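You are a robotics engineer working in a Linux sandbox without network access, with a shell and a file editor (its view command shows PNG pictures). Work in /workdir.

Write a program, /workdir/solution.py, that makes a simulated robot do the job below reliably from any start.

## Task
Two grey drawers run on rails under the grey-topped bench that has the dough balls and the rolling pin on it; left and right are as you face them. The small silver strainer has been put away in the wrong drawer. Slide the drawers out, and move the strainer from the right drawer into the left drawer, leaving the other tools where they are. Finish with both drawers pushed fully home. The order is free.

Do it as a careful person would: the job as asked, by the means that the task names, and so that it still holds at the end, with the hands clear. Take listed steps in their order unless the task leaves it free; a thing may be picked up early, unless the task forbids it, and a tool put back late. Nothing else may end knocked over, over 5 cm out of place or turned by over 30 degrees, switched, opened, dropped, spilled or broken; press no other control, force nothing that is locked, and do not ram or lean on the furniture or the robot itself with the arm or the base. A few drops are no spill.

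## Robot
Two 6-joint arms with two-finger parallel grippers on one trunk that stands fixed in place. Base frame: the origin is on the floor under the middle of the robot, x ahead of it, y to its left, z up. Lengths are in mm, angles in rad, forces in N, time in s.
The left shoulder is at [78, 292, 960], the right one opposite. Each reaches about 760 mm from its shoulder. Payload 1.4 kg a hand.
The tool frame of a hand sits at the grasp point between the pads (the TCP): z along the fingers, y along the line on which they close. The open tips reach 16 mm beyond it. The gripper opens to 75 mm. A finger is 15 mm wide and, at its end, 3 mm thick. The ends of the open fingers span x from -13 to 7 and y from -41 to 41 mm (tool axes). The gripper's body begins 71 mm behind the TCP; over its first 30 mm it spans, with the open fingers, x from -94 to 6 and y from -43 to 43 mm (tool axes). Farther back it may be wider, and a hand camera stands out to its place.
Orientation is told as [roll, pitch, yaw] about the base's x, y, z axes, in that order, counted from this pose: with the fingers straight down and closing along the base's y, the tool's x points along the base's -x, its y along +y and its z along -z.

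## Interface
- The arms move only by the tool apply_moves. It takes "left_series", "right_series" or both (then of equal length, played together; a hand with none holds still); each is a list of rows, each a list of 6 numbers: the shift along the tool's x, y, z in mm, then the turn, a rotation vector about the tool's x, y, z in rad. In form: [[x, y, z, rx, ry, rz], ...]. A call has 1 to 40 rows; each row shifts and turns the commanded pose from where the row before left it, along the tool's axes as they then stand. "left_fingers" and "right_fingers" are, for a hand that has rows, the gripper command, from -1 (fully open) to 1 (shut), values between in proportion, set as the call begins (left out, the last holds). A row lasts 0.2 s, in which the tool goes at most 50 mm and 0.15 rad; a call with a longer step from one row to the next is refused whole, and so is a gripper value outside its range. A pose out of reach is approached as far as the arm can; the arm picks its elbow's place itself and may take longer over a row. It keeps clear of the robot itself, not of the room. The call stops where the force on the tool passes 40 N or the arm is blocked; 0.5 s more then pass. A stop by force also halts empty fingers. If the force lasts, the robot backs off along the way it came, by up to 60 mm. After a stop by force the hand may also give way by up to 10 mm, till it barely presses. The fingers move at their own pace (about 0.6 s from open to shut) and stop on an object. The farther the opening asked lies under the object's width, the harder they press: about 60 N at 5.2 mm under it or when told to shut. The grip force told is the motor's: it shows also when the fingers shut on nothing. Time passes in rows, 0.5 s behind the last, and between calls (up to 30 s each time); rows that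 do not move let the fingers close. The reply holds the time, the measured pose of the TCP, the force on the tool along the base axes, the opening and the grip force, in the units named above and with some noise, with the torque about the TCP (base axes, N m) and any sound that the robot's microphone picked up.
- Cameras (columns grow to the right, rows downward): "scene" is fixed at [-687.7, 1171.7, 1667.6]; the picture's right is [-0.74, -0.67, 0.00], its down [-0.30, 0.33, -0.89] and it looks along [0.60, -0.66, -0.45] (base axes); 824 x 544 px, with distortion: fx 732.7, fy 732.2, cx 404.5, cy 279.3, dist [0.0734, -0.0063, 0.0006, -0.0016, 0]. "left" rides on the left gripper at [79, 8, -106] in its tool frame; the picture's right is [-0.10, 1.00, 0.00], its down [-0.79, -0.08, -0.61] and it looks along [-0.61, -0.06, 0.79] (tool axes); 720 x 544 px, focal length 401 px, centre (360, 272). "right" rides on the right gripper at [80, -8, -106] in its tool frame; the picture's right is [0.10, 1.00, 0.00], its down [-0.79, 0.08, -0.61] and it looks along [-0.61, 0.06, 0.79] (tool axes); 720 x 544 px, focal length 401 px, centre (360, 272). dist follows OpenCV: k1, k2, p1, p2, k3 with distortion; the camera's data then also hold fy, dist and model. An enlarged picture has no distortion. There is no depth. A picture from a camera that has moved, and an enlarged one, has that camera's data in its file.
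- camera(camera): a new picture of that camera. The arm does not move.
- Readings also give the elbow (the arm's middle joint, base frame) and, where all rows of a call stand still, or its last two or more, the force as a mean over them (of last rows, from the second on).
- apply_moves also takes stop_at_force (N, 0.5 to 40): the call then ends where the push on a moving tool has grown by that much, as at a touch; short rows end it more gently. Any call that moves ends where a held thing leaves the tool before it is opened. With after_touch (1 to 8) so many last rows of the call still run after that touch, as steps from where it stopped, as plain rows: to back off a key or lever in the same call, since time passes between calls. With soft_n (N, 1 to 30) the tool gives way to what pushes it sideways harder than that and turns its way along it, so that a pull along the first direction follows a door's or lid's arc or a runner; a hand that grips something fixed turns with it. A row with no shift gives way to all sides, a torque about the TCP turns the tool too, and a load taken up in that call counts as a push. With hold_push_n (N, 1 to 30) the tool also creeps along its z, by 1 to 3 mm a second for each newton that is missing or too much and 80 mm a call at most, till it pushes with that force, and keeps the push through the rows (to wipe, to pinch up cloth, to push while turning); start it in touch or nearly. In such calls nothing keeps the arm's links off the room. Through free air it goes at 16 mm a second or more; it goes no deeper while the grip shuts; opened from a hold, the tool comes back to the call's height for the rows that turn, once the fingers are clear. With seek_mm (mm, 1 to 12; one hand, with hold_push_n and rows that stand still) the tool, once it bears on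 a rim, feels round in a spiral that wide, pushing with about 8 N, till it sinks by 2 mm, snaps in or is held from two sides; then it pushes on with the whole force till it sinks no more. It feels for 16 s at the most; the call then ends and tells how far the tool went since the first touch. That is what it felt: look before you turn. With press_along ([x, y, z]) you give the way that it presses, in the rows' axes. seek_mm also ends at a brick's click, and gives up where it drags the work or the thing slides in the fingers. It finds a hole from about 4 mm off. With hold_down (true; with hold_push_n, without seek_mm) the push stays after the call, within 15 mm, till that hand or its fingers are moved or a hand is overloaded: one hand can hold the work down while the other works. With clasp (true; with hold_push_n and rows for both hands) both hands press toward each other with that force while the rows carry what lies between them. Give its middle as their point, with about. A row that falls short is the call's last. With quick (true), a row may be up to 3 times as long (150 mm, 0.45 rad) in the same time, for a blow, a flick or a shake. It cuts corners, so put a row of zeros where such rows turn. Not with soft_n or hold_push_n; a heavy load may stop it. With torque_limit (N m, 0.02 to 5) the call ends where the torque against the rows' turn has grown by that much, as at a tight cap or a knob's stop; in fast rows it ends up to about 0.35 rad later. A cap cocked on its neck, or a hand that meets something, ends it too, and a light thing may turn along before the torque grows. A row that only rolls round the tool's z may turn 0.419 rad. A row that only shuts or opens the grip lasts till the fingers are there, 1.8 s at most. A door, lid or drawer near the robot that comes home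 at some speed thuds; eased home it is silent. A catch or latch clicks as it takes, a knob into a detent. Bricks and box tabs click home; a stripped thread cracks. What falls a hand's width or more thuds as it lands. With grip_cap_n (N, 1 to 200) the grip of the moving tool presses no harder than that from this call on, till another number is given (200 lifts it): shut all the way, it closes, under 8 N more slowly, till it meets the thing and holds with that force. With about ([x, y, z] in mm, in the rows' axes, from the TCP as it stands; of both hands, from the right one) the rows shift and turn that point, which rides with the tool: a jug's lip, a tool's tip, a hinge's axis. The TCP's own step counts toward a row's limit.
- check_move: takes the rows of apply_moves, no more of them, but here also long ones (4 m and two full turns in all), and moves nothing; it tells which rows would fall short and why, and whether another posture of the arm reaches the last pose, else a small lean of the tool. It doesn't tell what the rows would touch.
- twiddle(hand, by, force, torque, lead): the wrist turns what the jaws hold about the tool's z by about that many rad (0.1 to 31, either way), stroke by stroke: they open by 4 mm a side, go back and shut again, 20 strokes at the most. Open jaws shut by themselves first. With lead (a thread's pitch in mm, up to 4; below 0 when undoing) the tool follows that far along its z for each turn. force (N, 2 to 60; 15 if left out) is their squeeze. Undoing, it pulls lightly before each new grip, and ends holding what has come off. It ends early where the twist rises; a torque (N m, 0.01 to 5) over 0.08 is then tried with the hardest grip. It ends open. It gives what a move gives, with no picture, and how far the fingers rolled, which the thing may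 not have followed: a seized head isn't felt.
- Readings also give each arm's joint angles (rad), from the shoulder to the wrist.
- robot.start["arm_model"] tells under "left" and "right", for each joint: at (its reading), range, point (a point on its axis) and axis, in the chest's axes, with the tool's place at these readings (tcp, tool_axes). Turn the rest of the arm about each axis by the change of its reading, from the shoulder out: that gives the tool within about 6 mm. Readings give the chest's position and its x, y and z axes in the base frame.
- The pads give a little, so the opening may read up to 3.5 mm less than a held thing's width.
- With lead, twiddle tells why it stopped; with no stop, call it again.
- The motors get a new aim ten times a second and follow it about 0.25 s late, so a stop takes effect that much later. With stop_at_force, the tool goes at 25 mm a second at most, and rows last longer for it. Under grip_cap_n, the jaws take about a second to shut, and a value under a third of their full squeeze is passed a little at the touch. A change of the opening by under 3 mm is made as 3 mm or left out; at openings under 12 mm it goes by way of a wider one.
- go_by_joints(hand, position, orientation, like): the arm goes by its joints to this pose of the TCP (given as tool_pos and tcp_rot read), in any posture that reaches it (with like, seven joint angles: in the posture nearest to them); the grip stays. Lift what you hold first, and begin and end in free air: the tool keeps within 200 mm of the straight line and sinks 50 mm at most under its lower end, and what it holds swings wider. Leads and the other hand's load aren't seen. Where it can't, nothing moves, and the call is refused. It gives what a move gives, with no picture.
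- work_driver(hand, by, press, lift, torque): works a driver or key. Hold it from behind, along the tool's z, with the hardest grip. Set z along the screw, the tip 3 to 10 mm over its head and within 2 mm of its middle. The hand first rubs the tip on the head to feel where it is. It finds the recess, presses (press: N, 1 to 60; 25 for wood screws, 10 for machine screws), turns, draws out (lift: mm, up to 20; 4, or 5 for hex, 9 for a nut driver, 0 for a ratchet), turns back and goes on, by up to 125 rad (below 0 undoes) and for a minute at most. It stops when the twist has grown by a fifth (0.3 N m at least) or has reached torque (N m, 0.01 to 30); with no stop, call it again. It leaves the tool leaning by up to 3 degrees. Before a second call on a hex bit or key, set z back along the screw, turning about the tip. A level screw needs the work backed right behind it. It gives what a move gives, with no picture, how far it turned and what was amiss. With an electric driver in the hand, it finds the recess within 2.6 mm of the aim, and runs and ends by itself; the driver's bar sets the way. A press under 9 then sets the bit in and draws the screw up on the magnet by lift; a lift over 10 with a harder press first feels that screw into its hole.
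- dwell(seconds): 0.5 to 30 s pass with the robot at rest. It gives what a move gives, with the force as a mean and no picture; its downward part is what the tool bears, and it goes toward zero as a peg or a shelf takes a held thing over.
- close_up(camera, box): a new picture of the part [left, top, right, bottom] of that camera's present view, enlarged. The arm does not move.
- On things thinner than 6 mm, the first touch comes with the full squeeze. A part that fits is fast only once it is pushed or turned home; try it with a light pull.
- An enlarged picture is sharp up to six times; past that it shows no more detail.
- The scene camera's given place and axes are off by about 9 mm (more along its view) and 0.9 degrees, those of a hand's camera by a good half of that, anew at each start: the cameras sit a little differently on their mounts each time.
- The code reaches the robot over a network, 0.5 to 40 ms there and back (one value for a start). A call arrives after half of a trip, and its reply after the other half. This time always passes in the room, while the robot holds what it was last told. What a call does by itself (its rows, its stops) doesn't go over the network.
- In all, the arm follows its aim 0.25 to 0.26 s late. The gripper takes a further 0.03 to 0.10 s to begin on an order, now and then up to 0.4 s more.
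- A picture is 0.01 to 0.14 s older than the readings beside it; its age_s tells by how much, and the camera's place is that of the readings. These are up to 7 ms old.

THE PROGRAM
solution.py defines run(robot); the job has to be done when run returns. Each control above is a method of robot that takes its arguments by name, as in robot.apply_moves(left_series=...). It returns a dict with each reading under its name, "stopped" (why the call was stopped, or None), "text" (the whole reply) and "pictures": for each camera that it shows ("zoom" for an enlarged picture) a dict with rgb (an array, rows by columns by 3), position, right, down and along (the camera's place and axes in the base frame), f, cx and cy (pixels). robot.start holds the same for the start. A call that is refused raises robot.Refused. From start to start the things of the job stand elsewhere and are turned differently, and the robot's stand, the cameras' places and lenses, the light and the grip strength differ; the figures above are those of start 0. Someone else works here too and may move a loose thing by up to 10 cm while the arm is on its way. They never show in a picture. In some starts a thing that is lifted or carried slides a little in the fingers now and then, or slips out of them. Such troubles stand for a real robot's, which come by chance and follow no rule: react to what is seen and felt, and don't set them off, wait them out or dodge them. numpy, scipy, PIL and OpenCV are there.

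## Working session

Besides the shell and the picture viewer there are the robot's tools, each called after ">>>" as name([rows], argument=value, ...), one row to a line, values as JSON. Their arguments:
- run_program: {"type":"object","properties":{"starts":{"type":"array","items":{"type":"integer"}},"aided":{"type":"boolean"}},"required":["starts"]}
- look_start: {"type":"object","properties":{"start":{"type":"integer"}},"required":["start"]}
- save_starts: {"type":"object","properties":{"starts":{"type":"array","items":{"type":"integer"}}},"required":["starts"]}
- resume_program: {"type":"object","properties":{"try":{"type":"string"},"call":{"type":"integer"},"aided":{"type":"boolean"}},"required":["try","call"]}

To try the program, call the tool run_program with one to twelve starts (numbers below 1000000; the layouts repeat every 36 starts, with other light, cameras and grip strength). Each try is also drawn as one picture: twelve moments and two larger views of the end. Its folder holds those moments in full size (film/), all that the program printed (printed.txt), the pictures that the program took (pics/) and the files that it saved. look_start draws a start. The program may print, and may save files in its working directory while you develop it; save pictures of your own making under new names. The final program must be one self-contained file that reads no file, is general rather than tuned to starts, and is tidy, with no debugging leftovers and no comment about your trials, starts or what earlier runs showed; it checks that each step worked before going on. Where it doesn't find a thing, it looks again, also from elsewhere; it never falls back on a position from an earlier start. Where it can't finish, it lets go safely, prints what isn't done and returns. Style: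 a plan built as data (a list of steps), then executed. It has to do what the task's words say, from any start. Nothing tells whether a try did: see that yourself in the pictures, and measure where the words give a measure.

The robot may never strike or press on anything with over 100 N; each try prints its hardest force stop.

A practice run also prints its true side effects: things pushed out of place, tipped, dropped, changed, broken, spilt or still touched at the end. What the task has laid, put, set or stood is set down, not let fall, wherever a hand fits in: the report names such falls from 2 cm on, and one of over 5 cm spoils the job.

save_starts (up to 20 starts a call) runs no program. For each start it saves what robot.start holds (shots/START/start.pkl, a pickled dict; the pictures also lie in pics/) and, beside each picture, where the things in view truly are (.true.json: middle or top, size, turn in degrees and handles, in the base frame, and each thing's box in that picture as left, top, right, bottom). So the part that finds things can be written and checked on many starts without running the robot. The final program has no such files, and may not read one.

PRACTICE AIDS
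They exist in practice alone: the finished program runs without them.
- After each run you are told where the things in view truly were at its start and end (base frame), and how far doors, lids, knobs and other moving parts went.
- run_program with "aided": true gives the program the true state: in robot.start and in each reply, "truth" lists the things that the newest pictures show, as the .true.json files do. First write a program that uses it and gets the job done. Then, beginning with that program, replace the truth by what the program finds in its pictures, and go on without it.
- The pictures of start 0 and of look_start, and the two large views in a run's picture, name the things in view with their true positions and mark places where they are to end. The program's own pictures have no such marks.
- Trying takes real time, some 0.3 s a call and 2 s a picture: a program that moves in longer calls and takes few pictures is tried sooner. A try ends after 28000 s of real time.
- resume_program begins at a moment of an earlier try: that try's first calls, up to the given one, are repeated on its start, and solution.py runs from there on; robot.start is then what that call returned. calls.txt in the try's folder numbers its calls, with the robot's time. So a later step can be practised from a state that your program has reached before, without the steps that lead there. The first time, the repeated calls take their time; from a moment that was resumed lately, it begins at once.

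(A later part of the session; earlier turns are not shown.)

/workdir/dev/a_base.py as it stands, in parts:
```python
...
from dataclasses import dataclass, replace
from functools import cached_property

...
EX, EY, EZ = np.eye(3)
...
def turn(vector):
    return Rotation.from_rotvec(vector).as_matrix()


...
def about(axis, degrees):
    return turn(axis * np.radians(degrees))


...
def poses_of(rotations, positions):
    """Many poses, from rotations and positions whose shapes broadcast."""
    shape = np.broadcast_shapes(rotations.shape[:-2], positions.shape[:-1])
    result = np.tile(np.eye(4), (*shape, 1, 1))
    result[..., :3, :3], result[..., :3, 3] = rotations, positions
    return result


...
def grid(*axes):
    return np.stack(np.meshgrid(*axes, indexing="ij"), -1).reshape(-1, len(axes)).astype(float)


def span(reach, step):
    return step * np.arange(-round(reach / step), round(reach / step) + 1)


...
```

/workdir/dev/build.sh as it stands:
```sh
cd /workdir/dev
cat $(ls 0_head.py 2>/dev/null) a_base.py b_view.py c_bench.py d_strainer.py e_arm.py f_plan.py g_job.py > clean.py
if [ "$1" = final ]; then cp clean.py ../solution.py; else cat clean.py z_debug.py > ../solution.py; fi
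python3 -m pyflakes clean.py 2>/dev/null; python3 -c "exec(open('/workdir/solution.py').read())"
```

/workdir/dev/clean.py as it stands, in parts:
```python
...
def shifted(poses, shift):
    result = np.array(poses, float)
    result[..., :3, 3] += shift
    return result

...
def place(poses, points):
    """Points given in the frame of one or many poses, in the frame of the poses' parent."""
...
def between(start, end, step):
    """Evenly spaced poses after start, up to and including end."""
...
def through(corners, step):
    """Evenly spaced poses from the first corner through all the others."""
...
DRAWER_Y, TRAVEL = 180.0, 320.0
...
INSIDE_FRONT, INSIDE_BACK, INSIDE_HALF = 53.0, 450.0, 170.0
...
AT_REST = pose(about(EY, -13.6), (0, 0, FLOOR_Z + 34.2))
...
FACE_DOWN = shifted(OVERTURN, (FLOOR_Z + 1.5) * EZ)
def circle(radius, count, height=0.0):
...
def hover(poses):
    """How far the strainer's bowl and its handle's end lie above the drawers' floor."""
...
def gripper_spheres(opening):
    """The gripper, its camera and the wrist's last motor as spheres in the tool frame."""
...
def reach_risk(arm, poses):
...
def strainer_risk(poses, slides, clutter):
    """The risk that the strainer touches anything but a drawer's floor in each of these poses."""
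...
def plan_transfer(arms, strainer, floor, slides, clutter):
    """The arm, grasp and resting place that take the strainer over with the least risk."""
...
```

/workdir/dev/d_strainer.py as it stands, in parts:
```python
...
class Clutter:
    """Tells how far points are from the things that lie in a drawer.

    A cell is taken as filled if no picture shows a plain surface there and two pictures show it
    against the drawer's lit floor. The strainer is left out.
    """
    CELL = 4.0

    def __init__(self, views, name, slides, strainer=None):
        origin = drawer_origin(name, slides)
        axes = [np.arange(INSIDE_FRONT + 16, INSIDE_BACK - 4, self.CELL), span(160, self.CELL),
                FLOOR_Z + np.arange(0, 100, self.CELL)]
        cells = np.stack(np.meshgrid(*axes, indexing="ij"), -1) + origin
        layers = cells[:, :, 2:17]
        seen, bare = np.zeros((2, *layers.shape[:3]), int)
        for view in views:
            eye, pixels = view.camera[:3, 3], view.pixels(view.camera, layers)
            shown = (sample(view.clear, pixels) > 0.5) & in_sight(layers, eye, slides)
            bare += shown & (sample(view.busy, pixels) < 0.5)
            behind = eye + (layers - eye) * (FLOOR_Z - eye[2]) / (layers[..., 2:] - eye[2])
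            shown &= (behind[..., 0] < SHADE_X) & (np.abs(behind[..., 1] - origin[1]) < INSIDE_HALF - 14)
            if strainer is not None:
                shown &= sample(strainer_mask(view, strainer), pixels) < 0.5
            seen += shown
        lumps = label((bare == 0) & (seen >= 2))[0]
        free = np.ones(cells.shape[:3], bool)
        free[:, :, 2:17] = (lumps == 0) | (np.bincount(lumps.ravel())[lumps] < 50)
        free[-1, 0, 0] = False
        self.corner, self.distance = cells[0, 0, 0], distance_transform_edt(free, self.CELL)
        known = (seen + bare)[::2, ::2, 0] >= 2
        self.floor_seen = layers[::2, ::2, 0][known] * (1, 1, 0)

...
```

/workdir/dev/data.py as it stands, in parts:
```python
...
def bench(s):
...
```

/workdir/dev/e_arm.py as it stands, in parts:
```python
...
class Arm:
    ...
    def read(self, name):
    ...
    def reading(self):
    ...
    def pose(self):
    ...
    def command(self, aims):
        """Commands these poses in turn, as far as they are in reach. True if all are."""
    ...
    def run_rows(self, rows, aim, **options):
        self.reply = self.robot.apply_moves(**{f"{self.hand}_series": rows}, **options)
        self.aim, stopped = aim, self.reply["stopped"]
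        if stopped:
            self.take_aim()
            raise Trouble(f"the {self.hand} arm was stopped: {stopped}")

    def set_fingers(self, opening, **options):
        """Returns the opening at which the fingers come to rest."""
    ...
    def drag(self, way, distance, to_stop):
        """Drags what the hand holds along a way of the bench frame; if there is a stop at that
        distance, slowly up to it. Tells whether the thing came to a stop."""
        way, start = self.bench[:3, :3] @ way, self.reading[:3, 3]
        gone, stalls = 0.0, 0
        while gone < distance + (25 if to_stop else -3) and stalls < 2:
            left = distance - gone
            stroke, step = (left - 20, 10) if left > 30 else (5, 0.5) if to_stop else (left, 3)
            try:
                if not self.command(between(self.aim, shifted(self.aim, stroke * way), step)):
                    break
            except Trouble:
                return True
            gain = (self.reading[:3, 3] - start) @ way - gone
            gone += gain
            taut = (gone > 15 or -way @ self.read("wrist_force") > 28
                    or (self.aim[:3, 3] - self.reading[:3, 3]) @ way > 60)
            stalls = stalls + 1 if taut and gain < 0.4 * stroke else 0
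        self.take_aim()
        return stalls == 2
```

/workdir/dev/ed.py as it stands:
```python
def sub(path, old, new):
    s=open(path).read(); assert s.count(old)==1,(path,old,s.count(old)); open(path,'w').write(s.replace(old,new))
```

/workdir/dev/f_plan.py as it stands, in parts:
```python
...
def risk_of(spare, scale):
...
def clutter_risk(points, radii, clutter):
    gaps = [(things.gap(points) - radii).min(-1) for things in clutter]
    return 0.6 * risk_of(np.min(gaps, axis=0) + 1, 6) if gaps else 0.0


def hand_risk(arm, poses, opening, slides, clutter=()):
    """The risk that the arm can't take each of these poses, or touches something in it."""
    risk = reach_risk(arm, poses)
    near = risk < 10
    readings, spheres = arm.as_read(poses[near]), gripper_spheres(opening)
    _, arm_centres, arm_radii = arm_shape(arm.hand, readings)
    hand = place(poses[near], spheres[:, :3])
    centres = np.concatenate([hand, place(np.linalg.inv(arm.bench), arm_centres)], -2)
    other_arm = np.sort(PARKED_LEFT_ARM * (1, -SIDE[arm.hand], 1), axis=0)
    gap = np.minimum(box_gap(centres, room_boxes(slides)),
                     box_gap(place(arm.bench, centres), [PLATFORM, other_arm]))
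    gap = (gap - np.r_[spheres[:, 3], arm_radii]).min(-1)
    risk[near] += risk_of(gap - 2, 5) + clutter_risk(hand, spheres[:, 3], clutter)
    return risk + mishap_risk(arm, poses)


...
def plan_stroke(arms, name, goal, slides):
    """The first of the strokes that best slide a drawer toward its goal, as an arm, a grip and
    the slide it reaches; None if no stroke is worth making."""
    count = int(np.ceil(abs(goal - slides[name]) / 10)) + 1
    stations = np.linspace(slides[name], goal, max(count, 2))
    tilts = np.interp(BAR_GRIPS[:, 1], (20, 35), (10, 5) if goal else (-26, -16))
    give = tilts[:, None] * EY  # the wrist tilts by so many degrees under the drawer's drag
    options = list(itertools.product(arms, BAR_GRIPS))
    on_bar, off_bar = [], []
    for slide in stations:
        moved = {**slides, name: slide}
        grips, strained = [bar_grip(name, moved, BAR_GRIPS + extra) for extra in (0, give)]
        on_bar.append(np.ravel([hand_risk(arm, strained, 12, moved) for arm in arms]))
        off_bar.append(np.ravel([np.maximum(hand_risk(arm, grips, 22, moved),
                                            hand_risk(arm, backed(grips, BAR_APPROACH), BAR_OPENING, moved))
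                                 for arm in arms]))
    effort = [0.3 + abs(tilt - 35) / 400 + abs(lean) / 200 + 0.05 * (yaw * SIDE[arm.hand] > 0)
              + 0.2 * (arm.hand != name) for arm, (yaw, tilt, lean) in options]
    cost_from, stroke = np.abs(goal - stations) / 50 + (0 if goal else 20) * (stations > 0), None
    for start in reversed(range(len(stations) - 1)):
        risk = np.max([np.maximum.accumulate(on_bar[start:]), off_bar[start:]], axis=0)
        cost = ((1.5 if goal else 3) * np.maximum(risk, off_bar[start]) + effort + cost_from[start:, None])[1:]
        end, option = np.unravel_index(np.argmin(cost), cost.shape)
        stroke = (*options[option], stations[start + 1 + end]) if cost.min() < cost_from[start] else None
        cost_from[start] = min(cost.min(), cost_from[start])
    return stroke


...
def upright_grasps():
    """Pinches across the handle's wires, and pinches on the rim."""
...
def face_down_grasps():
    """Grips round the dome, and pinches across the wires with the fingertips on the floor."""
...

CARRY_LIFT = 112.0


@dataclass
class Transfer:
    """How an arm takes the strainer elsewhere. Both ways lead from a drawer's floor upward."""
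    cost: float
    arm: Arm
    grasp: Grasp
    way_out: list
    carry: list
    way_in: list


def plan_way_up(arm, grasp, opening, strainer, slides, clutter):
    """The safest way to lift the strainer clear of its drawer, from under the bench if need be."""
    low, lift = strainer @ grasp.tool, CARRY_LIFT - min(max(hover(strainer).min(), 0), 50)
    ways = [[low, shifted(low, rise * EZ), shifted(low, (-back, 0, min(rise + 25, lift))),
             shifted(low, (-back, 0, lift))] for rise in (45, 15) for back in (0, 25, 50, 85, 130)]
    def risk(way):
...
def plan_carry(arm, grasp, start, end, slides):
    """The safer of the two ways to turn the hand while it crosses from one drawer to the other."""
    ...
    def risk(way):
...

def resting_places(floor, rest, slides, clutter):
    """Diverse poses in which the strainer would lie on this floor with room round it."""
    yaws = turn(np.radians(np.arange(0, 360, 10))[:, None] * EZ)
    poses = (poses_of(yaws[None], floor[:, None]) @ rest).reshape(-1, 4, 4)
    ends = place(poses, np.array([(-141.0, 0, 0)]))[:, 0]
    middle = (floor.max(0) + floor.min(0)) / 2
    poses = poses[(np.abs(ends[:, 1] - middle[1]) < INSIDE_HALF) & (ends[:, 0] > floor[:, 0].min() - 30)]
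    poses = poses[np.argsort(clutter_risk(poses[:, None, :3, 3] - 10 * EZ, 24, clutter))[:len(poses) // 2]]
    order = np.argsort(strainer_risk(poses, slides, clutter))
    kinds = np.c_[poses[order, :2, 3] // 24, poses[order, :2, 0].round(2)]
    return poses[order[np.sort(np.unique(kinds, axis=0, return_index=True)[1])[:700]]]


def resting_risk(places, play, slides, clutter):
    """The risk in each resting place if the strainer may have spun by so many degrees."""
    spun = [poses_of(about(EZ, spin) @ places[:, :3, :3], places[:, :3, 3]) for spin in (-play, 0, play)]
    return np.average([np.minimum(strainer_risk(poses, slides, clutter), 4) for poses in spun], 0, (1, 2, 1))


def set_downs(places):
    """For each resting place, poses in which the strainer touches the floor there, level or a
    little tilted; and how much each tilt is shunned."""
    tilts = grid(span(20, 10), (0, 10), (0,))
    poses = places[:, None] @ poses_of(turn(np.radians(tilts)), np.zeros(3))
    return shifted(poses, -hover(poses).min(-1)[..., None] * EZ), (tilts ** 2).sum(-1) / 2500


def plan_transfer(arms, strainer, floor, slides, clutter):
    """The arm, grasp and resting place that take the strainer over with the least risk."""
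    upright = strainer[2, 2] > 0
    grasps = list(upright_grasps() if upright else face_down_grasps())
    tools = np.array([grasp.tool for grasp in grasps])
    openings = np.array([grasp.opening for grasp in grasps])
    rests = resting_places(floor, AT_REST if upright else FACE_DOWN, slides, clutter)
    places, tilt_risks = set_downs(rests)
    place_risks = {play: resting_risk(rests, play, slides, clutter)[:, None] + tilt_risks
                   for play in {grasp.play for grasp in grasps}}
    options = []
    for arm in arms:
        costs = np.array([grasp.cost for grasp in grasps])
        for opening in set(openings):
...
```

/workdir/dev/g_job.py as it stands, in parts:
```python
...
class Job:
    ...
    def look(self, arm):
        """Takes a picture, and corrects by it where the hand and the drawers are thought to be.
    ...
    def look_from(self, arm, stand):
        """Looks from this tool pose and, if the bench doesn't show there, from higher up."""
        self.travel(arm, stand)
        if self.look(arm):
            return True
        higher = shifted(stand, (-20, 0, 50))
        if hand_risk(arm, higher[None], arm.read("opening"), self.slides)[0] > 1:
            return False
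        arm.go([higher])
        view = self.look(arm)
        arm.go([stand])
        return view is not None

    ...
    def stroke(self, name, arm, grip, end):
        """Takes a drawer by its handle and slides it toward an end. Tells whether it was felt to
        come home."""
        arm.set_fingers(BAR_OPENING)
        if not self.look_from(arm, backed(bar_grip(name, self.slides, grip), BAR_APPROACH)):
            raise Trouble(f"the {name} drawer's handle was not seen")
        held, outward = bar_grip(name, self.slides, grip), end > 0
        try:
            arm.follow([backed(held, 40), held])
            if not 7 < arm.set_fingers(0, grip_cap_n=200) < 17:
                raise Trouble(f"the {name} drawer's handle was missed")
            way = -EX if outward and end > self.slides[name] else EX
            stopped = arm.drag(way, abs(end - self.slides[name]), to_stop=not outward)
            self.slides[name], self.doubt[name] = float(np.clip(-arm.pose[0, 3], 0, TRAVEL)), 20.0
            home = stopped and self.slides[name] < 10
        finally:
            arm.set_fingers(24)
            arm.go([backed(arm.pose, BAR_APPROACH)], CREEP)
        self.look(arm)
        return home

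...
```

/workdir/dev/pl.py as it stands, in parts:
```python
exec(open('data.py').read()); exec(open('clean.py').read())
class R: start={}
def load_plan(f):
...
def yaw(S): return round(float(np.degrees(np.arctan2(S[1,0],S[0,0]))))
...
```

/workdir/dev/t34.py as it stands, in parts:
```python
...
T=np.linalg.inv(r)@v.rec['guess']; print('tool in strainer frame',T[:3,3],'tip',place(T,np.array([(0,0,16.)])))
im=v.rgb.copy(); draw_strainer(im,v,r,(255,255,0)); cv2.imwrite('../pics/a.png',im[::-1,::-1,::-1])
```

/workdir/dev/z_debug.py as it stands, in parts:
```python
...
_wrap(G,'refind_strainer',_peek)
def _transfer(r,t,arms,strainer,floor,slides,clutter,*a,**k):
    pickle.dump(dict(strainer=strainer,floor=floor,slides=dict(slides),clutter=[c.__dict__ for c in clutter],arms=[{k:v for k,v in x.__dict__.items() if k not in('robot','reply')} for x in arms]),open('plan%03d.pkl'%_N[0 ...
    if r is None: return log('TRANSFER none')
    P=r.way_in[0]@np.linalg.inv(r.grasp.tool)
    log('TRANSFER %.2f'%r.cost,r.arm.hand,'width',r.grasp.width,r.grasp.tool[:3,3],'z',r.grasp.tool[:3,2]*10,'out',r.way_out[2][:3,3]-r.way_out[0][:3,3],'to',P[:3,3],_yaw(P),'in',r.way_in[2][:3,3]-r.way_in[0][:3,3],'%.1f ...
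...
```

```bash
cd /workdir/dev; cat > /tmp/e.py <<'EOF'
from ed import sub
sub('f_plan.py','''    gap = (gap - np.r_[spheres[:, 3], arm_radii]).min(-1)
    risk[near] += risk_of(gap - 2, 5) + clutter_risk(hand, spheres[:, 3], clutter)
''','''    hand_gap, arm_gap = np.split(gap - np.r_[spheres[:, 3], arm_radii], [len(spheres)], -1)
    risk[near] += (risk_of(hand_gap.min(-1) - 2, 5) + risk_of(arm_gap.min(-1) - 10, 5)
                   + clutter_risk(hand, spheres[:, 3], clutter))
''')
sub('f_plan.py','hand_risk(arm, strained, 12, moved)','hand_risk(arm, strained, 12, {**slides, name: 0})')
sub('f_plan.py','(1.5 if goal else 3)','(1 if goal else 3)')
sub('e_arm.py','''        self.aim, stopped = aim, self.reply["stopped"]
        if stopped:
''','''        self.aim = aim
        stopped = "it leant on something" if "leant on" in self.reply["text"] else self.reply["stopped"]
        if stopped:
''')
sub('e_arm.py','''            try:
                if not self.command(between(self.aim, shifted(self.aim, stroke * way), step)):
                    break
            except Trouble:
                return True
''','''            if not self.command(between(self.aim, shifted(self.aim, stroke * way), step)):
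                break
''')
sub('e_arm.py','''-way @ self.read("wrist_force") > 28
                    or (self.aim[:3, 3] - self.reading[:3, 3]) @ way > 60)''','''np.linalg.norm(self.read("wrist_force")) > 27
                    or (self.aim[:3, 3] - self.reading[:3, 3]) @ way > 45)''')
sub('g_job.py','''            stopped = arm.drag(way, abs(end - self.slides[name]), to_stop=not outward)
            self.slides[name], self.doubt[name] = float(np.clip(-arm.pose[0, 3], 0, TRAVEL)), 20.0
            home = stopped and self.slides[name] < 10
        finally:
            arm.set_fingers(24)
''','''            stopped = arm.drag(way, abs(end - self.slides[name]), to_stop=not outward)
        finally:
            if 7 < arm.read("opening") < 17:
                self.slides[name], self.doubt[name] = float(np.clip(-arm.pose[0, 3], 0, TRAVEL)), 20.0
            arm.set_fingers(24)
''')
sub('g_job.py','''        self.look(arm)
        return home
''','''        self.look(arm)
        return stopped
''')
sub('g_job.py','''Tells whether it was felt to
        come home."""''','''Tells whether it was felt to
        come to a stop."""''')
EOF
PYTHONPATH=. python3 /tmp/e.py; sh build.sh; OMP_NUM_THREADS=1 python3 t35.py; cat t25.py
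```

```text
0 [572.  50.] | r: r40,0>110 r10,0>320 | l: l45,0>80 l10,0>320 | l: l10,0>170(26/-7/0.57) l30,0>80(25/16/0.75) l55,0>0(28/20/0.69) | r: r10,0>160(21/-7/0.43) r55,0>0(29/20/0.87)
1 [622.   0.] | r: r35,0>310 none | l: l35,0>310 none | l: l20,0>140(28/2/0.54) l55,0>0(28/20/0.75) | r: r20,0>140(28/2/0.54) r55,0>0(28/20/0.75)
2 [582. 369.] | r: l40,-30>320 | l: l40,0>110 l10,10>270 none | l: l15,10>140(20/-14/0.69) l60,10>0(28/20/0.74) | r: l55,-30>0(54/21/0.37)
4 [522.  50.] | r: r40,0>110 r10,0>270 none | l: l40,0>110 l5,0>280 none | l: l10,0>170(27/-7/0.71) l35,10>70(31/14/0.87) l55,0>0(28/20/0.72) | r: r10,0>160(23/-7/0.59) r35,0>50(27/22/0.99) r55,0>0(30/20/0.92)
5 [622. 100.] | r: r30,20>320 | l: l45,0>70 l20,10>320 | l: l25,10>120(28/-4/0.69) l55,0>0(28/20/0.59) | r: r25,0>130(50/9/0.37) r55,0>0(30/20/0.50)
6 [572.   0.] | r: r45,0>100 r10,0>320 | l: l45,0>100 l10,0>320 | l: l10,0>160(18/-7/0.50) l55,0>0(29/20/0.78) | r: r10,0>160(18/-7/0.50) r55,0>0(29/20/0.78)
7 [622.  50.] | r: r35,0>310 none | l: l45,0>80 l15,0>320 | l: l20,0>140(26/2/0.59) l55,0>0(28/20/0.67) | r: r25,0>150(67/9/0.75) r55,0>0(29/20/0.74)
12 [522. 100.] | r: r40,0>120 r10,0>270 none | l: l40,0>100 l5,0>280 none | l: l10,0>170(25/-7/0.66) l45,20>50(24/12/0.81) l55,0>0(28/20/0.62) | r: r10,0>160(27/-7/0.51) r25,0>100(26/9/0.80) r55,0>0(31/20/0.92)
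18 [672. -50.] | r: r35,0>320 | l: l40,0>320 | l: l25,0>150(66/9/0.35) l60,0>0(39/20/0.43) | r: r20,0>150(35/2/0.35) r55,0>0(28/20/0.61)
exec(open('pl.py').read()); exec(open('t18.py').read().split("if __name__")[0].split('\n',1)[1])
OFF={0:(105,-4,1),1:(51,0,0),2:(96,7,1),3:(152,44,0),4:(-2,6,1),5:(35,4,1),6:(30,10,1),7:(100,48,0),8:(92,4,1),9:(124,0,0),10:(122,1,0),11:(118,0,0),12:(70,16,1),13:(103,1,0),14:(55,0,0),15:(120,25,0),16:(-2,55,1),17:(60,0,0),18:(47,5,1),19:(54,0,0),20:(112,8,1),22:(82,29,0),24:(82,19,0),26:(57,0,0),27:(59,0,0),28:(82,42,0),29:(110,0,0),30:(76,43,0)}
C,sl0=raw('clut.pkl')['009_start36']
def scene(s):
    B=bench(s); x=round(B[0,3]); sl={'left':{522:285,581:258,582:258}.get(x,318),'right':280 if x==522 else 318}
    cl=[]
    for c,n in zip(C,SIDE):
        k=Clutter.__new__(Clutter); k.__dict__.update(c); d=(sl0[n]-sl[n])*EX; k.corner=k.corner+d; k.floor_seen=k.floor_seen+d; k.floor_seen=k.floor_seen[k.floor_seen[:,0]<30]; cl.append(k)
    u,v,r=OFF[s]; S=pose(about(EZ,3 if r else 182),drawer_origin('right',sl)+(168+u,v,0))@pose(position=(45.6,0,0))@AT_REST
    return mkarms(B),S,cl[0].floor_seen,sl,cl
if __name__=='__main__':
  for s in map(int,sys.argv[1:]):
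    arms,S,floor,slides,cl=scene(s); t0=time.time()
    t=plan_transfer(arms,S,floor,slides,cl); g=t.grasp; a=t.arm; P=t.way_in[0]@np.linalg.inv(g.tool); parts=[]
    for way,op in((t.way_out,g.opening),(t.way_in,g.width+14),([t.way_out[-1],*t.carry],g.width)):
        p=np.array(through(way,14)); q=p[2:]@np.linalg.inv(g.tool)
        parts.append('%.1f/%.1f/%.1f S%.1f'%(reach_risk(a,p).max(),hand_risk(a,p,op,slides).max(),hand_risk(a,p,op,slides,cl).max(),strainer_risk(q,slides,cl).max()))
    print(s,a.bench[:2,3].round(),a.hand[0],g.width,'%.2f'%t.cost,g.tool[0,3].round(),(g.tool[:3,2]*10).round(),(P[:2,3]-drawer_origin('left',slides)[:2]).round(),yaw(P),(P[2,:2]*57).round(),' | '.join(parts),'%.0fs'%(time.time()-t0),flush=True)
```

```bash
cd /workdir/dev; cat > t36.py <<'EOF'
# t36.py RUNPREFIX...: replan saved transfers, drawing the left drawer's clutter and the set-down
exec(open('pl.py').read()); import glob
from multiprocessing import Pool
np.set_printoptions(suppress=True,precision=1,linewidth=200)
def one(f):
    arms,S,floor,slides,cl=load_plan(f)
    for a in arms: a.mishaps=[]
    for c in cl:
        free=c.distance>0
        if 'SIGNED' in open('clean.py').read() or 'transform_edt(~' in open('clean.py').read(): c.distance=distance_transform_edt(free,4.)-distance_transform_edt(~free,4.)
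    t0=time.time(); t=plan_transfer(arms,S,floor,slides,cl); g=t.grasp; a=t.arm; P=t.way_in[0]@np.linalg.inv(g.tool); parts=[]
    for way,op in((t.way_out,g.opening),(t.way_in,g.release),([t.way_out[-1],*t.carry],g.width)):
        p=np.array(through(way,14)); q=p[2:]@np.linalg.inv(g.tool)
        parts.append('%.1f/%.1f/%.1f S%.1f'%(reach_risk(a,p).max(),hand_risk(a,p,op,slides).max(),hand_risk(a,p,op,slides,cl).max(),strainer_risk(q,slides,cl).max()))
    c=cl[0]; h=((c.distance<=0)*np.arange(25)*4).max(2)
    im=cv2.resize(cv2.applyColorMap((h*4).clip(0,255).astype(np.uint8),cv2.COLORMAP_TURBO),None,fx=4,fy=4,interpolation=0)
    im=cv2.copyMakeBorder(im,16,0,10,10,cv2.BORDER_CONSTANT); o=c.corner[:2]-(18,12)
    px=lambda p:(p[...,:2]-o)[...,::-1].round().astype(np.int32)
    for line in (circle(34,20),np.array([(-34,0,0),(-140,0,0.)]),np.array([(34,0,0),(46,0,0.)])): cv2.polylines(im,[px(place(P,line))],False,(255,255,255),2)
    for s in gripper_spheres(g.release)[[0,1,2,8,9,10]]: cv2.circle(im,tuple(int(k) for k in px(place(t.way_in[0],s[None,:3]))[0]),int(s[3]),(0,0,255),1)
    im=im[::-1,::-1].copy(); name=f.split('/')[2].split('start')[1]; cv2.putText(im,name+a.hand[0],(5,25),0,.8,(255,255,255),2)
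    return ' '.join(map(str,(name,a.bench[:2,3].round(),a.hand[0],g.width,'%.2f'%t.cost,(g.tool[:3,2]*10).round(),yaw(P),(P[2,:2]*57).round(),'S%.1f'%strainer_risk(P[None],slides,cl)[0],' | '.join(parts),'%.0fs'%(time.time()-t0)))),im
if __name__=='__main__':
    fs=[sorted(glob.glob(d+'/plan*'))[0] for p in sys.argv[1:] for d in sorted(glob.glob(f'../runs/{p}*'))]
    res=Pool(2).map(one,fs); print('\n'.join(r[0] for r in res)); ims=[cv2.resize(r[1],None,fx=.8,fy=.8,interpolation=cv2.INTER_AREA) for r in res]
    while len(ims)%6: ims.append(ims[0]*0)
    cv2.imwrite('../pics/a.png',np.vstack([np.hstack(ims[k:k+6]) for k in range(0,len(ims),6)]))
EOF
OMP_NUM_THREADS=1 python3 t36.py 017
```

```text
68 [623.   0.] r 14 5.38 [ 5.  0. -9.] 0 [13. 19.] S0.7 0.0/1.5/1.5 S0.5 | 0.9/1.0/1.7 S0.8 | 0.0/0.0/0.0 S0.8 3s
69 [674. -49.] r 14 3.65 [ 3.  1. -9.] -20 [13. 19.] S0.6 0.0/0.4/0.5 S0.3 | 0.3/1.3/1.6 S0.4 | 0.3/0.3/0.3 S0.1 6s
70 [623.  -0.] r 14 3.51 [  3.   1. -10.] 138 [  4. -19.] S0.7 0.0/0.2/0.2 S0.2 | 0.4/0.4/1.5 S0.7 | 0.4/0.4/0.4 S0.1 3s
71 [524. 103.] l 4 2.69 [-6. -3. -8.] 150 [13.  0.] S0.3 0.0/0.5/0.5 S0.0 | 0.0/0.1/0.1 S0.7 | 0.0/0.0/0.0 S0.0 2s
77 [624.  97.] l 14 1.76 [  0.  -3. -10.] 0 [13. -0.] S0.3 0.3/0.6/0.6 S0.0 | 0.0/0.3/0.6 S0.1 | 0.1/0.1/0.1 S0.0 3s
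78 [574.  -1.] r 14 2.52 [  0.  -1. -10.] 140 [13. -0.] S0.8 0.0/0.2/0.2 S0.0 | 0.0/0.3/1.0 S0.8 | 0.0/0.0/0.0 S0.0 3s
80 [624.  41.] l 14 2.93 [ 4. -2. -9.] 30 [13. -0.] S0.7 0.1/0.4/0.4 S0.1 | 0.0/0.2/1.3 S0.7 | 0.0/0.0/0.0 S0.1 3s
81 [623.  -3.] r 4 3.39 [-6. -2. -8.] 180 [ 13. -10.] S0.5 0.0/0.0/0.3 S1.1 | 0.0/0.2/0.2 S0.7 | 0.0/0.0/0.0 S0.0 3s
82 [623.   0.] r 4 3.28 [-6. -2. -8.] 170 [ 13. -10.] S0.6 0.0/0.0/0.1 S1.1 | 0.0/0.1/0.4 S0.7 | 0.0/0.0/0.0 S0.0 3s
83 [624.  -7.] r 4 3.93 [-6. -2. -8.] 180 [ 13. -10.] S0.5 0.0/0.0/0.3 S1.4 | 0.0/0.1/0.3 S0.7 | 0.0/0.0/0.0 S0.2 3s
85 [573.  -1.] r 4 2.71 [-5. -4. -8.] -110 [13.  0.] S0.7 0.0/0.0/0.0 S0.1 | 0.1/0.2/0.2 S0.7 | 0.1/0.1/0.1 S0.0 3s
86 [524.  46.] l 4 1.71 [-4.  0. -9.] 170 [13.  0.] S0.1 0.1/0.1/0.1 S0.0 | 0.0/0.0/0.0 S0.1 | 0.0/0.0/0.0 S0.0 3s
```

View /workdir/pics/a.png

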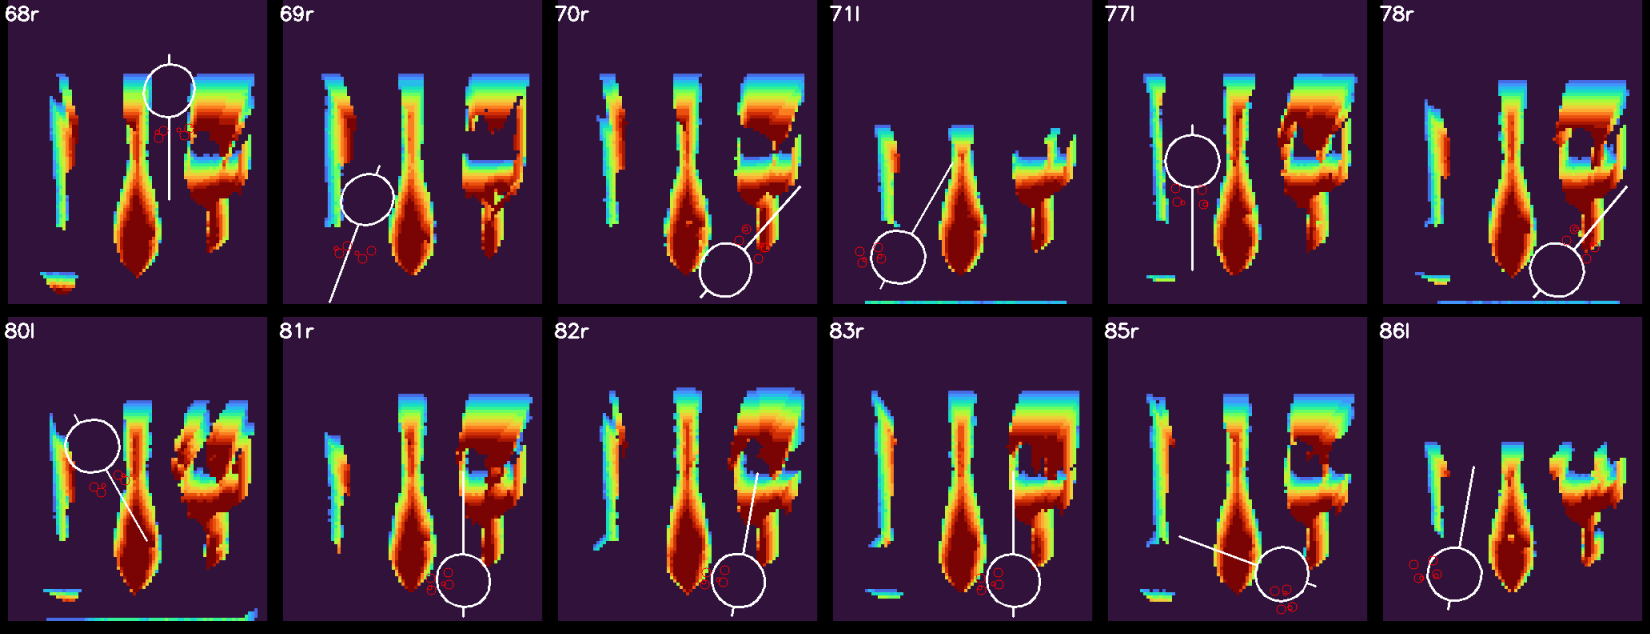

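```bash
cd /workdir/dev; cat > /tmp/e.py <<'EOF'
from ed import sub
sub('d_strainer.py','''        self.corner, self.distance = cells[0, 0, 0], distance_transform_edt(free, self.CELL)
''','''        self.corner = cells[0, 0, 0]
        self.distance = distance_transform_edt(free, self.CELL) - distance_transform_edt(~free, self.CELL)
''')
sub('d_strainer.py','"""Tells how far points are from the things that lie in a drawer.','"""Tells how far points are from the things that lie in a drawer; inside them, below zero.')
sub('f_plan.py','0.6 * risk_of(np.min(gaps, axis=0) + 1, 6)','0.7 * risk_of(np.min(gaps, axis=0), 8)')
EOF
PYTHONPATH=. python3 /tmp/e.py; sh build.sh; OMP_NUM_THREADS=1 python3 t36.py 017
```

```text
68 [623.   0.] r 14 5.39 [ 4.  0. -9.] 0 [13. 19.] S1.3 0.0/0.6/0.6 S0.5 | 0.3/1.0/2.0 S1.0 | 0.3/0.3/0.3 S0.2 3s
69 [674. -49.] r 14 4.17 [ 3.  1. -9.] -20 [13. 19.] S0.7 0.0/0.4/0.6 S0.3 | 0.3/1.3/1.8 S0.5 | 0.3/0.3/0.3 S0.1 6s
70 [623.  -0.] l 14 5.20 [ 5. -4. -8.] 0 [13. 10.] S0.6 1.0/2.2/2.2 S0.3 | 0.0/0.7/0.8 S1.5 | 0.0/0.0/0.0 S0.4 3s
71 [524. 103.] l 4 3.14 [-6. -3. -8.] 170 [13. -0.] S0.6 0.0/0.5/0.5 S0.0 | 0.0/0.2/0.2 S0.3 | 0.0/0.0/0.0 S0.2 3s
77 [624.  97.] l 14 2.15 [  0.  -3. -10.] 0 [13. -0.] S0.4 0.3/0.6/0.6 S0.0 | 0.0/0.3/0.8 S0.1 | 0.1/0.1/0.1 S0.0 3s
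78 [574.  -1.] l 4 3.66 [ -0.  -3. -10.] 140 [13.  0.] S0.6 0.7/0.7/0.7 S0.0 | 0.0/0.1/0.3 S0.4 | 0.3/0.3/0.3 S0.0 3s
80 [624.  41.] l 14 3.47 [ 3. -4. -9.] -90 [13. 10.] S1.3 0.1/0.5/0.6 S0.1 | 0.0/0.2/0.6 S1.2 | 0.0/0.0/0.0 S0.0 4s
81 [623.  -3.] r 4 5.46 [-6. -2. -8.] 180 [ 13. -10.] S0.5 0.0/0.0/0.4 S1.6 | 0.1/0.2/0.6 S1.6 | 0.1/0.1/0.1 S0.4 3s
82 [623.   0.] r 4 4.53 [-6. -2. -8.] 180 [ 13. -10.] S0.7 0.0/0.0/0.1 S1.6 | 0.0/0.1/0.7 S1.5 | 0.0/0.0/0.0 S0.0 3s
83 [624.  -7.] r 4 5.52 [-6. -2. -8.] 180 [ 13. -10.] S0.7 0.0/0.0/0.5 S2.1 | 0.0/0.2/0.7 S1.6 | 0.0/0.0/0.0 S0.2 3s
85 [573.  -1.] r 4 3.68 [-6. -2. -8.] 178 [  4. -19.] S0.5 0.0/0.0/0.1 S0.2 | 0.3/0.7/0.8 S0.3 | 0.3/0.3/0.3 S0.0 3s
86 [524.  46.] l 4 1.89 [-4.  0. -9.] 170 [13.  0.] S0.2 0.1/0.1/0.1 S0.0 | 0.0/0.0/0.0 S0.1 | 0.0/0.0/0.0 S0.0 3s
```

View /workdir/pics/a.png

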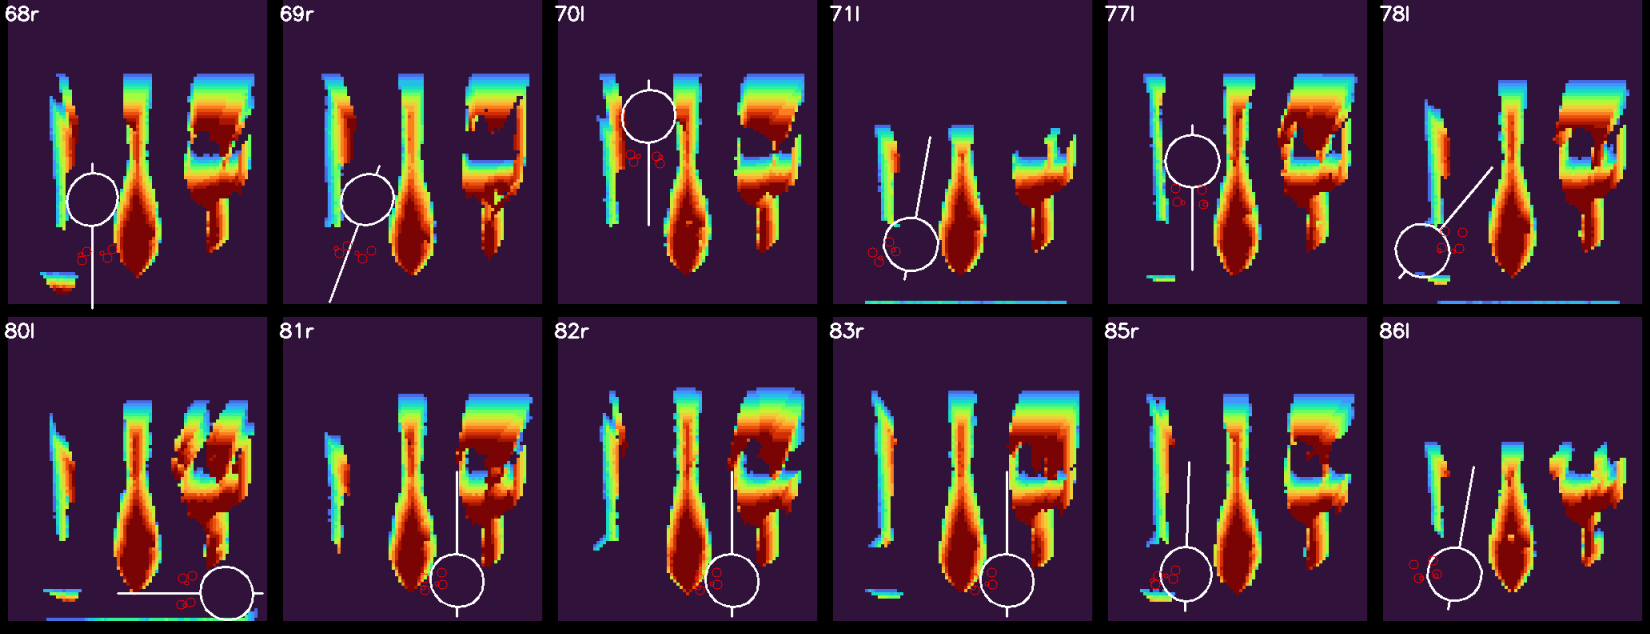

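```bash
cd /workdir/dev; python3 - <<'EOF'
s=open('f_plan.py').read()
i=s.index('def resting_places'); 
s=s[:i]+'''def resting_places(floor, rest, slides, clutter):
    """Diverse poses in which the strainer would lie on this floor with room round it."""
    yaws = turn(np.radians(np.arange(0, 360, 10))[:, None] * EZ)
    poses = (poses_of(yaws[None], floor[:, None]) @ rest).reshape(-1, 4, 4)
    ends = place(poses, np.array([(-141.0, 0, 0)]))[:, 0]
    middle = (floor.max(0) + floor.min(0)) / 2
    poses = poses[(np.abs(ends[:, 1] - middle[1]) < INSIDE_HALF) & (ends[:, 0] > floor[:, 0].min() - 30)]
    poses = poses[np.argsort(clutter_risk(poses[:, None, :3, 3] - 10 * EZ, 24, clutter))[:len(poses) // 2]]
    order = np.argsort(strainer_risk(poses, slides, clutter))
    kinds = np.c_[poses[order, :2, 3] // 24, poses[order, :2, 0].round(2)]
    return poses[order[np.sort(np.unique(kinds, axis=0, return_index=True)[1])[:700]]]


class Landings:
    """The poses in which the strainer, level or a little tilted, touches down in some resting
    places. Each place may carry a cost for what is still to be done from there."""

    def __init__(self, rests, onward, slides, clutter):
        self.rests, self.slides, self.clutter = rests, slides, clutter
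        tilts = grid(span(20, 10), (0, 10), (0,))
        poses = rests[:, None] @ poses_of(turn(np.radians(tilts)), np.zeros(3))
        self.poses = shifted(poses, -hover(poses).min(-1)[..., None] * EZ)
        self.costs = np.reshape(onward, (-1, 1)) + (tilts ** 2).sum(-1) / 2500
        self.costs_with = cache(self.costs_with)

    def costs_with(self, play):
        """The cost of each pose if the strainer may have spun by so many degrees."""
        spun = [poses_of(about(EZ, spin) @ self.rests[:, :3, :3], self.rests[:, :3, 3])
                for spin in (-play, 0, play)]
        risks = [np.minimum(strainer_risk(poses, self.slides, self.clutter), 4) for poses in spun]
        return self.costs + np.average(risks, 0, (1, 2, 1))[:, None]

    def best(self, arm, grasp):
        """The two best poses for this grasp, each after its own cost and the hand's risk in it."""
        costs, tools = self.costs_with(grasp.play), self.poses @ grasp.tool
        rough = costs + reach_risk(arm, tools) + risk_of(0.45 - np.abs(tools[..., 2, 1]), 0.02)
        spots = np.argsort(rough.min(1))[:250]
        near = spots, rough[spots].argmin(1)
        risks = hand_risk(arm, tools[near], grasp.release, self.slides, self.clutter)
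        order = np.argsort(costs[near] + risks)[:2]
        return list(zip(costs[near][order], risks[order], self.poses[near][order]))


def plan_transfer(arms, strainer, grasps, landings):
    """The arm, grasp and landing that take the strainer there with the least risk."""
    room = landings.slides, landings.clutter
    tools = strainer @ np.array([grasp.tool for grasp in grasps])
    openings = np.array([grasp.opening for grasp in grasps])
    options = []
    for arm in arms:
        picks = np.array([grasp.cost for grasp in grasps])
        for opening in set(openings):
            picks[openings == opening] += hand_risk(arm, tools[openings == opening], opening, *room)
        for index in np.argsort(picks)[:min(260, (picks < picks.min() + 2.5).sum())]:
            options += [(picks[index] + cost + risk, arm, grasps[index], cost, landing)
                        for cost, risk, landing in landings.best(arm, grasps[index])]
    transfers = []
    for _, arm, grasp, cost, landing in sorted(options, key=lambda option: option[0])[:40]:
        out_risk, way_out = plan_way_up(arm, grasp, grasp.opening, strainer, *room)
        in_risk, way_in = plan_way_up(arm, grasp, grasp.release, landing, *room)
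        carry_risk, carry = plan_carry(arm, grasp, way_out[-1], way_in[-1], landings.slides)
        cost += grasp.cost + out_risk + in_risk + carry_risk / 2
        transfers.append(Transfer(cost, arm, grasp, way_out, carry, way_in))
    return min(transfers, key=lambda transfer: transfer.cost)


def plan_next_transfer(arms, strainer, slides, clutter, may_rest):
    """The transfer into the left drawer or, if that is safer, to a place in the right drawer from
    which the strainer can be taken with a better grasp."""
    upright = strainer[2, 2] > 0
    grasps = list(upright_grasps() if upright else face_down_grasps())
    left, right = [resting_places(things.floor_seen, AT_REST if upright else FACE_DOWN, slides, clutter)
                   for things in clutter]
    goals = Landings(left, 0.0, slides, clutter)
    direct = plan_transfer(arms, strainer, grasps, goals)
    if not may_rest or direct.cost < 2 * REGRASP_COST:
        return direct
    onward = [grasp.cost + hand_risk(arm, right @ grasp.tool, grasp.opening, slides, clutter)
              + sum(goals.best(arm, grasp)[0][:2])
              for arm in arms for grasp in grasps[::3] if grasp.cost < 0.5]
    halts = Landings(right, np.min(onward, 0) + REGRASP_COST, slides, clutter)
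    return min(direct, plan_transfer(arms, strainer, grasps, halts), key=lambda transfer: transfer.cost)
'''
s=s.replace('CARRY_LIFT = 112.0\n','CARRY_LIFT = 112.0\nREGRASP_COST = 1.0\n')
s=s.replace('''    way_in: list

''','''    way_in: list

    @property
    def landing(self):
        return self.way_in[0] @ np.linalg.inv(self.grasp.tool)

''')
open('f_plan.py','w').write(s)
from ed import sub
sub('a_base.py','from functools import cached_property','from functools import cache, cached_property')
s=open('t36.py').read()
s=s.replace("t=plan_transfer(arms,S,floor,slides,cl);","t=plan_next_transfer(arms,S,slides,cl,True); relay=t.landing[1,3]<0; t1=t\n    if relay:\n        Q=t.landing; Q=pose(about(EZ,yaw(Q)),Q[:3,3]*(1,1,0))@AT_REST; t=plan_next_transfer(arms,Q,slides,cl,False)\n    pre='' if not relay else 'RELAY[%s %d %.2f to %s %d]'%(t1.arm.hand[0],t1.grasp.width,t1.cost,Q[:2,3].round(),yaw(Q))\n   ")
s=s.replace("(name,a.bench[:2,3].round(),","(name,a.bench[:2,3].round(),pre,")
open('t36.py','w').write(s)
EOF
sed -i 's/_wrap(G,.plan_transfer.,_transfer)/_wrap(G,"plan_next_transfer",_transfer)/; s/def _transfer(r,t,arms,strainer,floor,slides,clutter,/def _transfer(r,t,arms,strainer,slides,clutter,/; s/floor=floor,/floor=None,/' z_debug.py
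sh build.sh; OMP_NUM_THREADS=1 python3 t36.py 017
```

```text
68 [623.   0.] RELAY[r 14 4.13 to [ -32. -140.] -20] l 14 2.78 [ 4. -1. -9.] 0 [13. -0.] S0.7 0.2/0.4/0.5 S0.0 | 0.0/0.2/0.6 S1.7 | 0.0/0.0/0.0 S0.3 14s
69 [674. -49.]  r 14 4.17 [ 3.  1. -9.] -20 [13. 19.] S0.7 0.0/0.4/0.6 S0.3 | 0.3/1.3/1.8 S0.5 | 0.3/0.3/0.3 S0.1 13s
70 [623.  -0.] RELAY[r 14 3.36 to [ -73. -188.] -40] l 14 2.72 [ 4.  0. -9.] 0 [13.  0.] S0.5 0.3/0.5/0.6 S0.3 | 0.0/0.2/0.4 S1.8 | 0.1/0.1/0.1 S0.1 14s
71 [524. 103.]  l 4 3.14 [-6. -3. -8.] 170 [13. -0.] S0.6 0.0/0.5/0.5 S0.0 | 0.0/0.2/0.2 S0.3 | 0.0/0.0/0.0 S0.2 9s
77 [624.  97.]  l 14 2.15 [  0.  -3. -10.] 0 [13. -0.] S0.4 0.3/0.6/0.6 S0.0 | 0.0/0.3/0.8 S0.1 | 0.1/0.1/0.1 S0.0 10s
78 [574.  -1.] RELAY[r 14 3.20 to [-188. -188.] -80] l 14 2.15 [  1.   0. -10.] -10 [13.  0.] S0.5 0.2/0.3/0.4 S0.1 | 0.0/0.2/0.5 S1.0 | 0.2/0.2/0.2 S0.1 15s
80 [624.  41.] RELAY[r 14 3.26 to [ -42. -196.] -30] l 14 1.92 [ 4.  1. -9.] 0 [13.  0.] S0.3 0.2/0.4/0.4 S0.1 | 0.0/0.8/0.9 S0.3 | 0.0/0.0/0.0 S0.0 15s
81 [623.  -3.]  r 4 5.46 [-6. -2. -8.] 180 [ 13. -10.] S0.5 0.0/0.0/0.4 S1.6 | 0.1/0.2/0.6 S1.6 | 0.1/0.1/0.1 S0.4 8s
82 [623.   0.]  r 4 4.53 [-6. -2. -8.] 180 [ 13. -10.] S0.7 0.0/0.0/0.1 S1.6 | 0.0/0.1/0.7 S1.5 | 0.0/0.0/0.0 S0.0 9s
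83 [624.  -7.]  r 4 5.52 [-6. -2. -8.] 180 [ 13. -10.] S0.7 0.0/0.0/0.5 S2.1 | 0.0/0.2/0.7 S1.6 | 0.0/0.0/0.0 S0.2 9s
85 [573.  -1.]  r 4 3.68 [-6. -2. -8.] 178 [  4. -19.] S0.5 0.0/0.0/0.1 S0.2 | 0.3/0.7/0.8 S0.3 | 0.3/0.3/0.3 S0.0 9s
86 [524.  46.]  l 4 1.89 [-4.  0. -9.] 170 [13.  0.] S0.2 0.1/0.1/0.1 S0.0 | 0.0/0.0/0.0 S0.1 | 0.0/0.0/0.0 S0.0 3s
```

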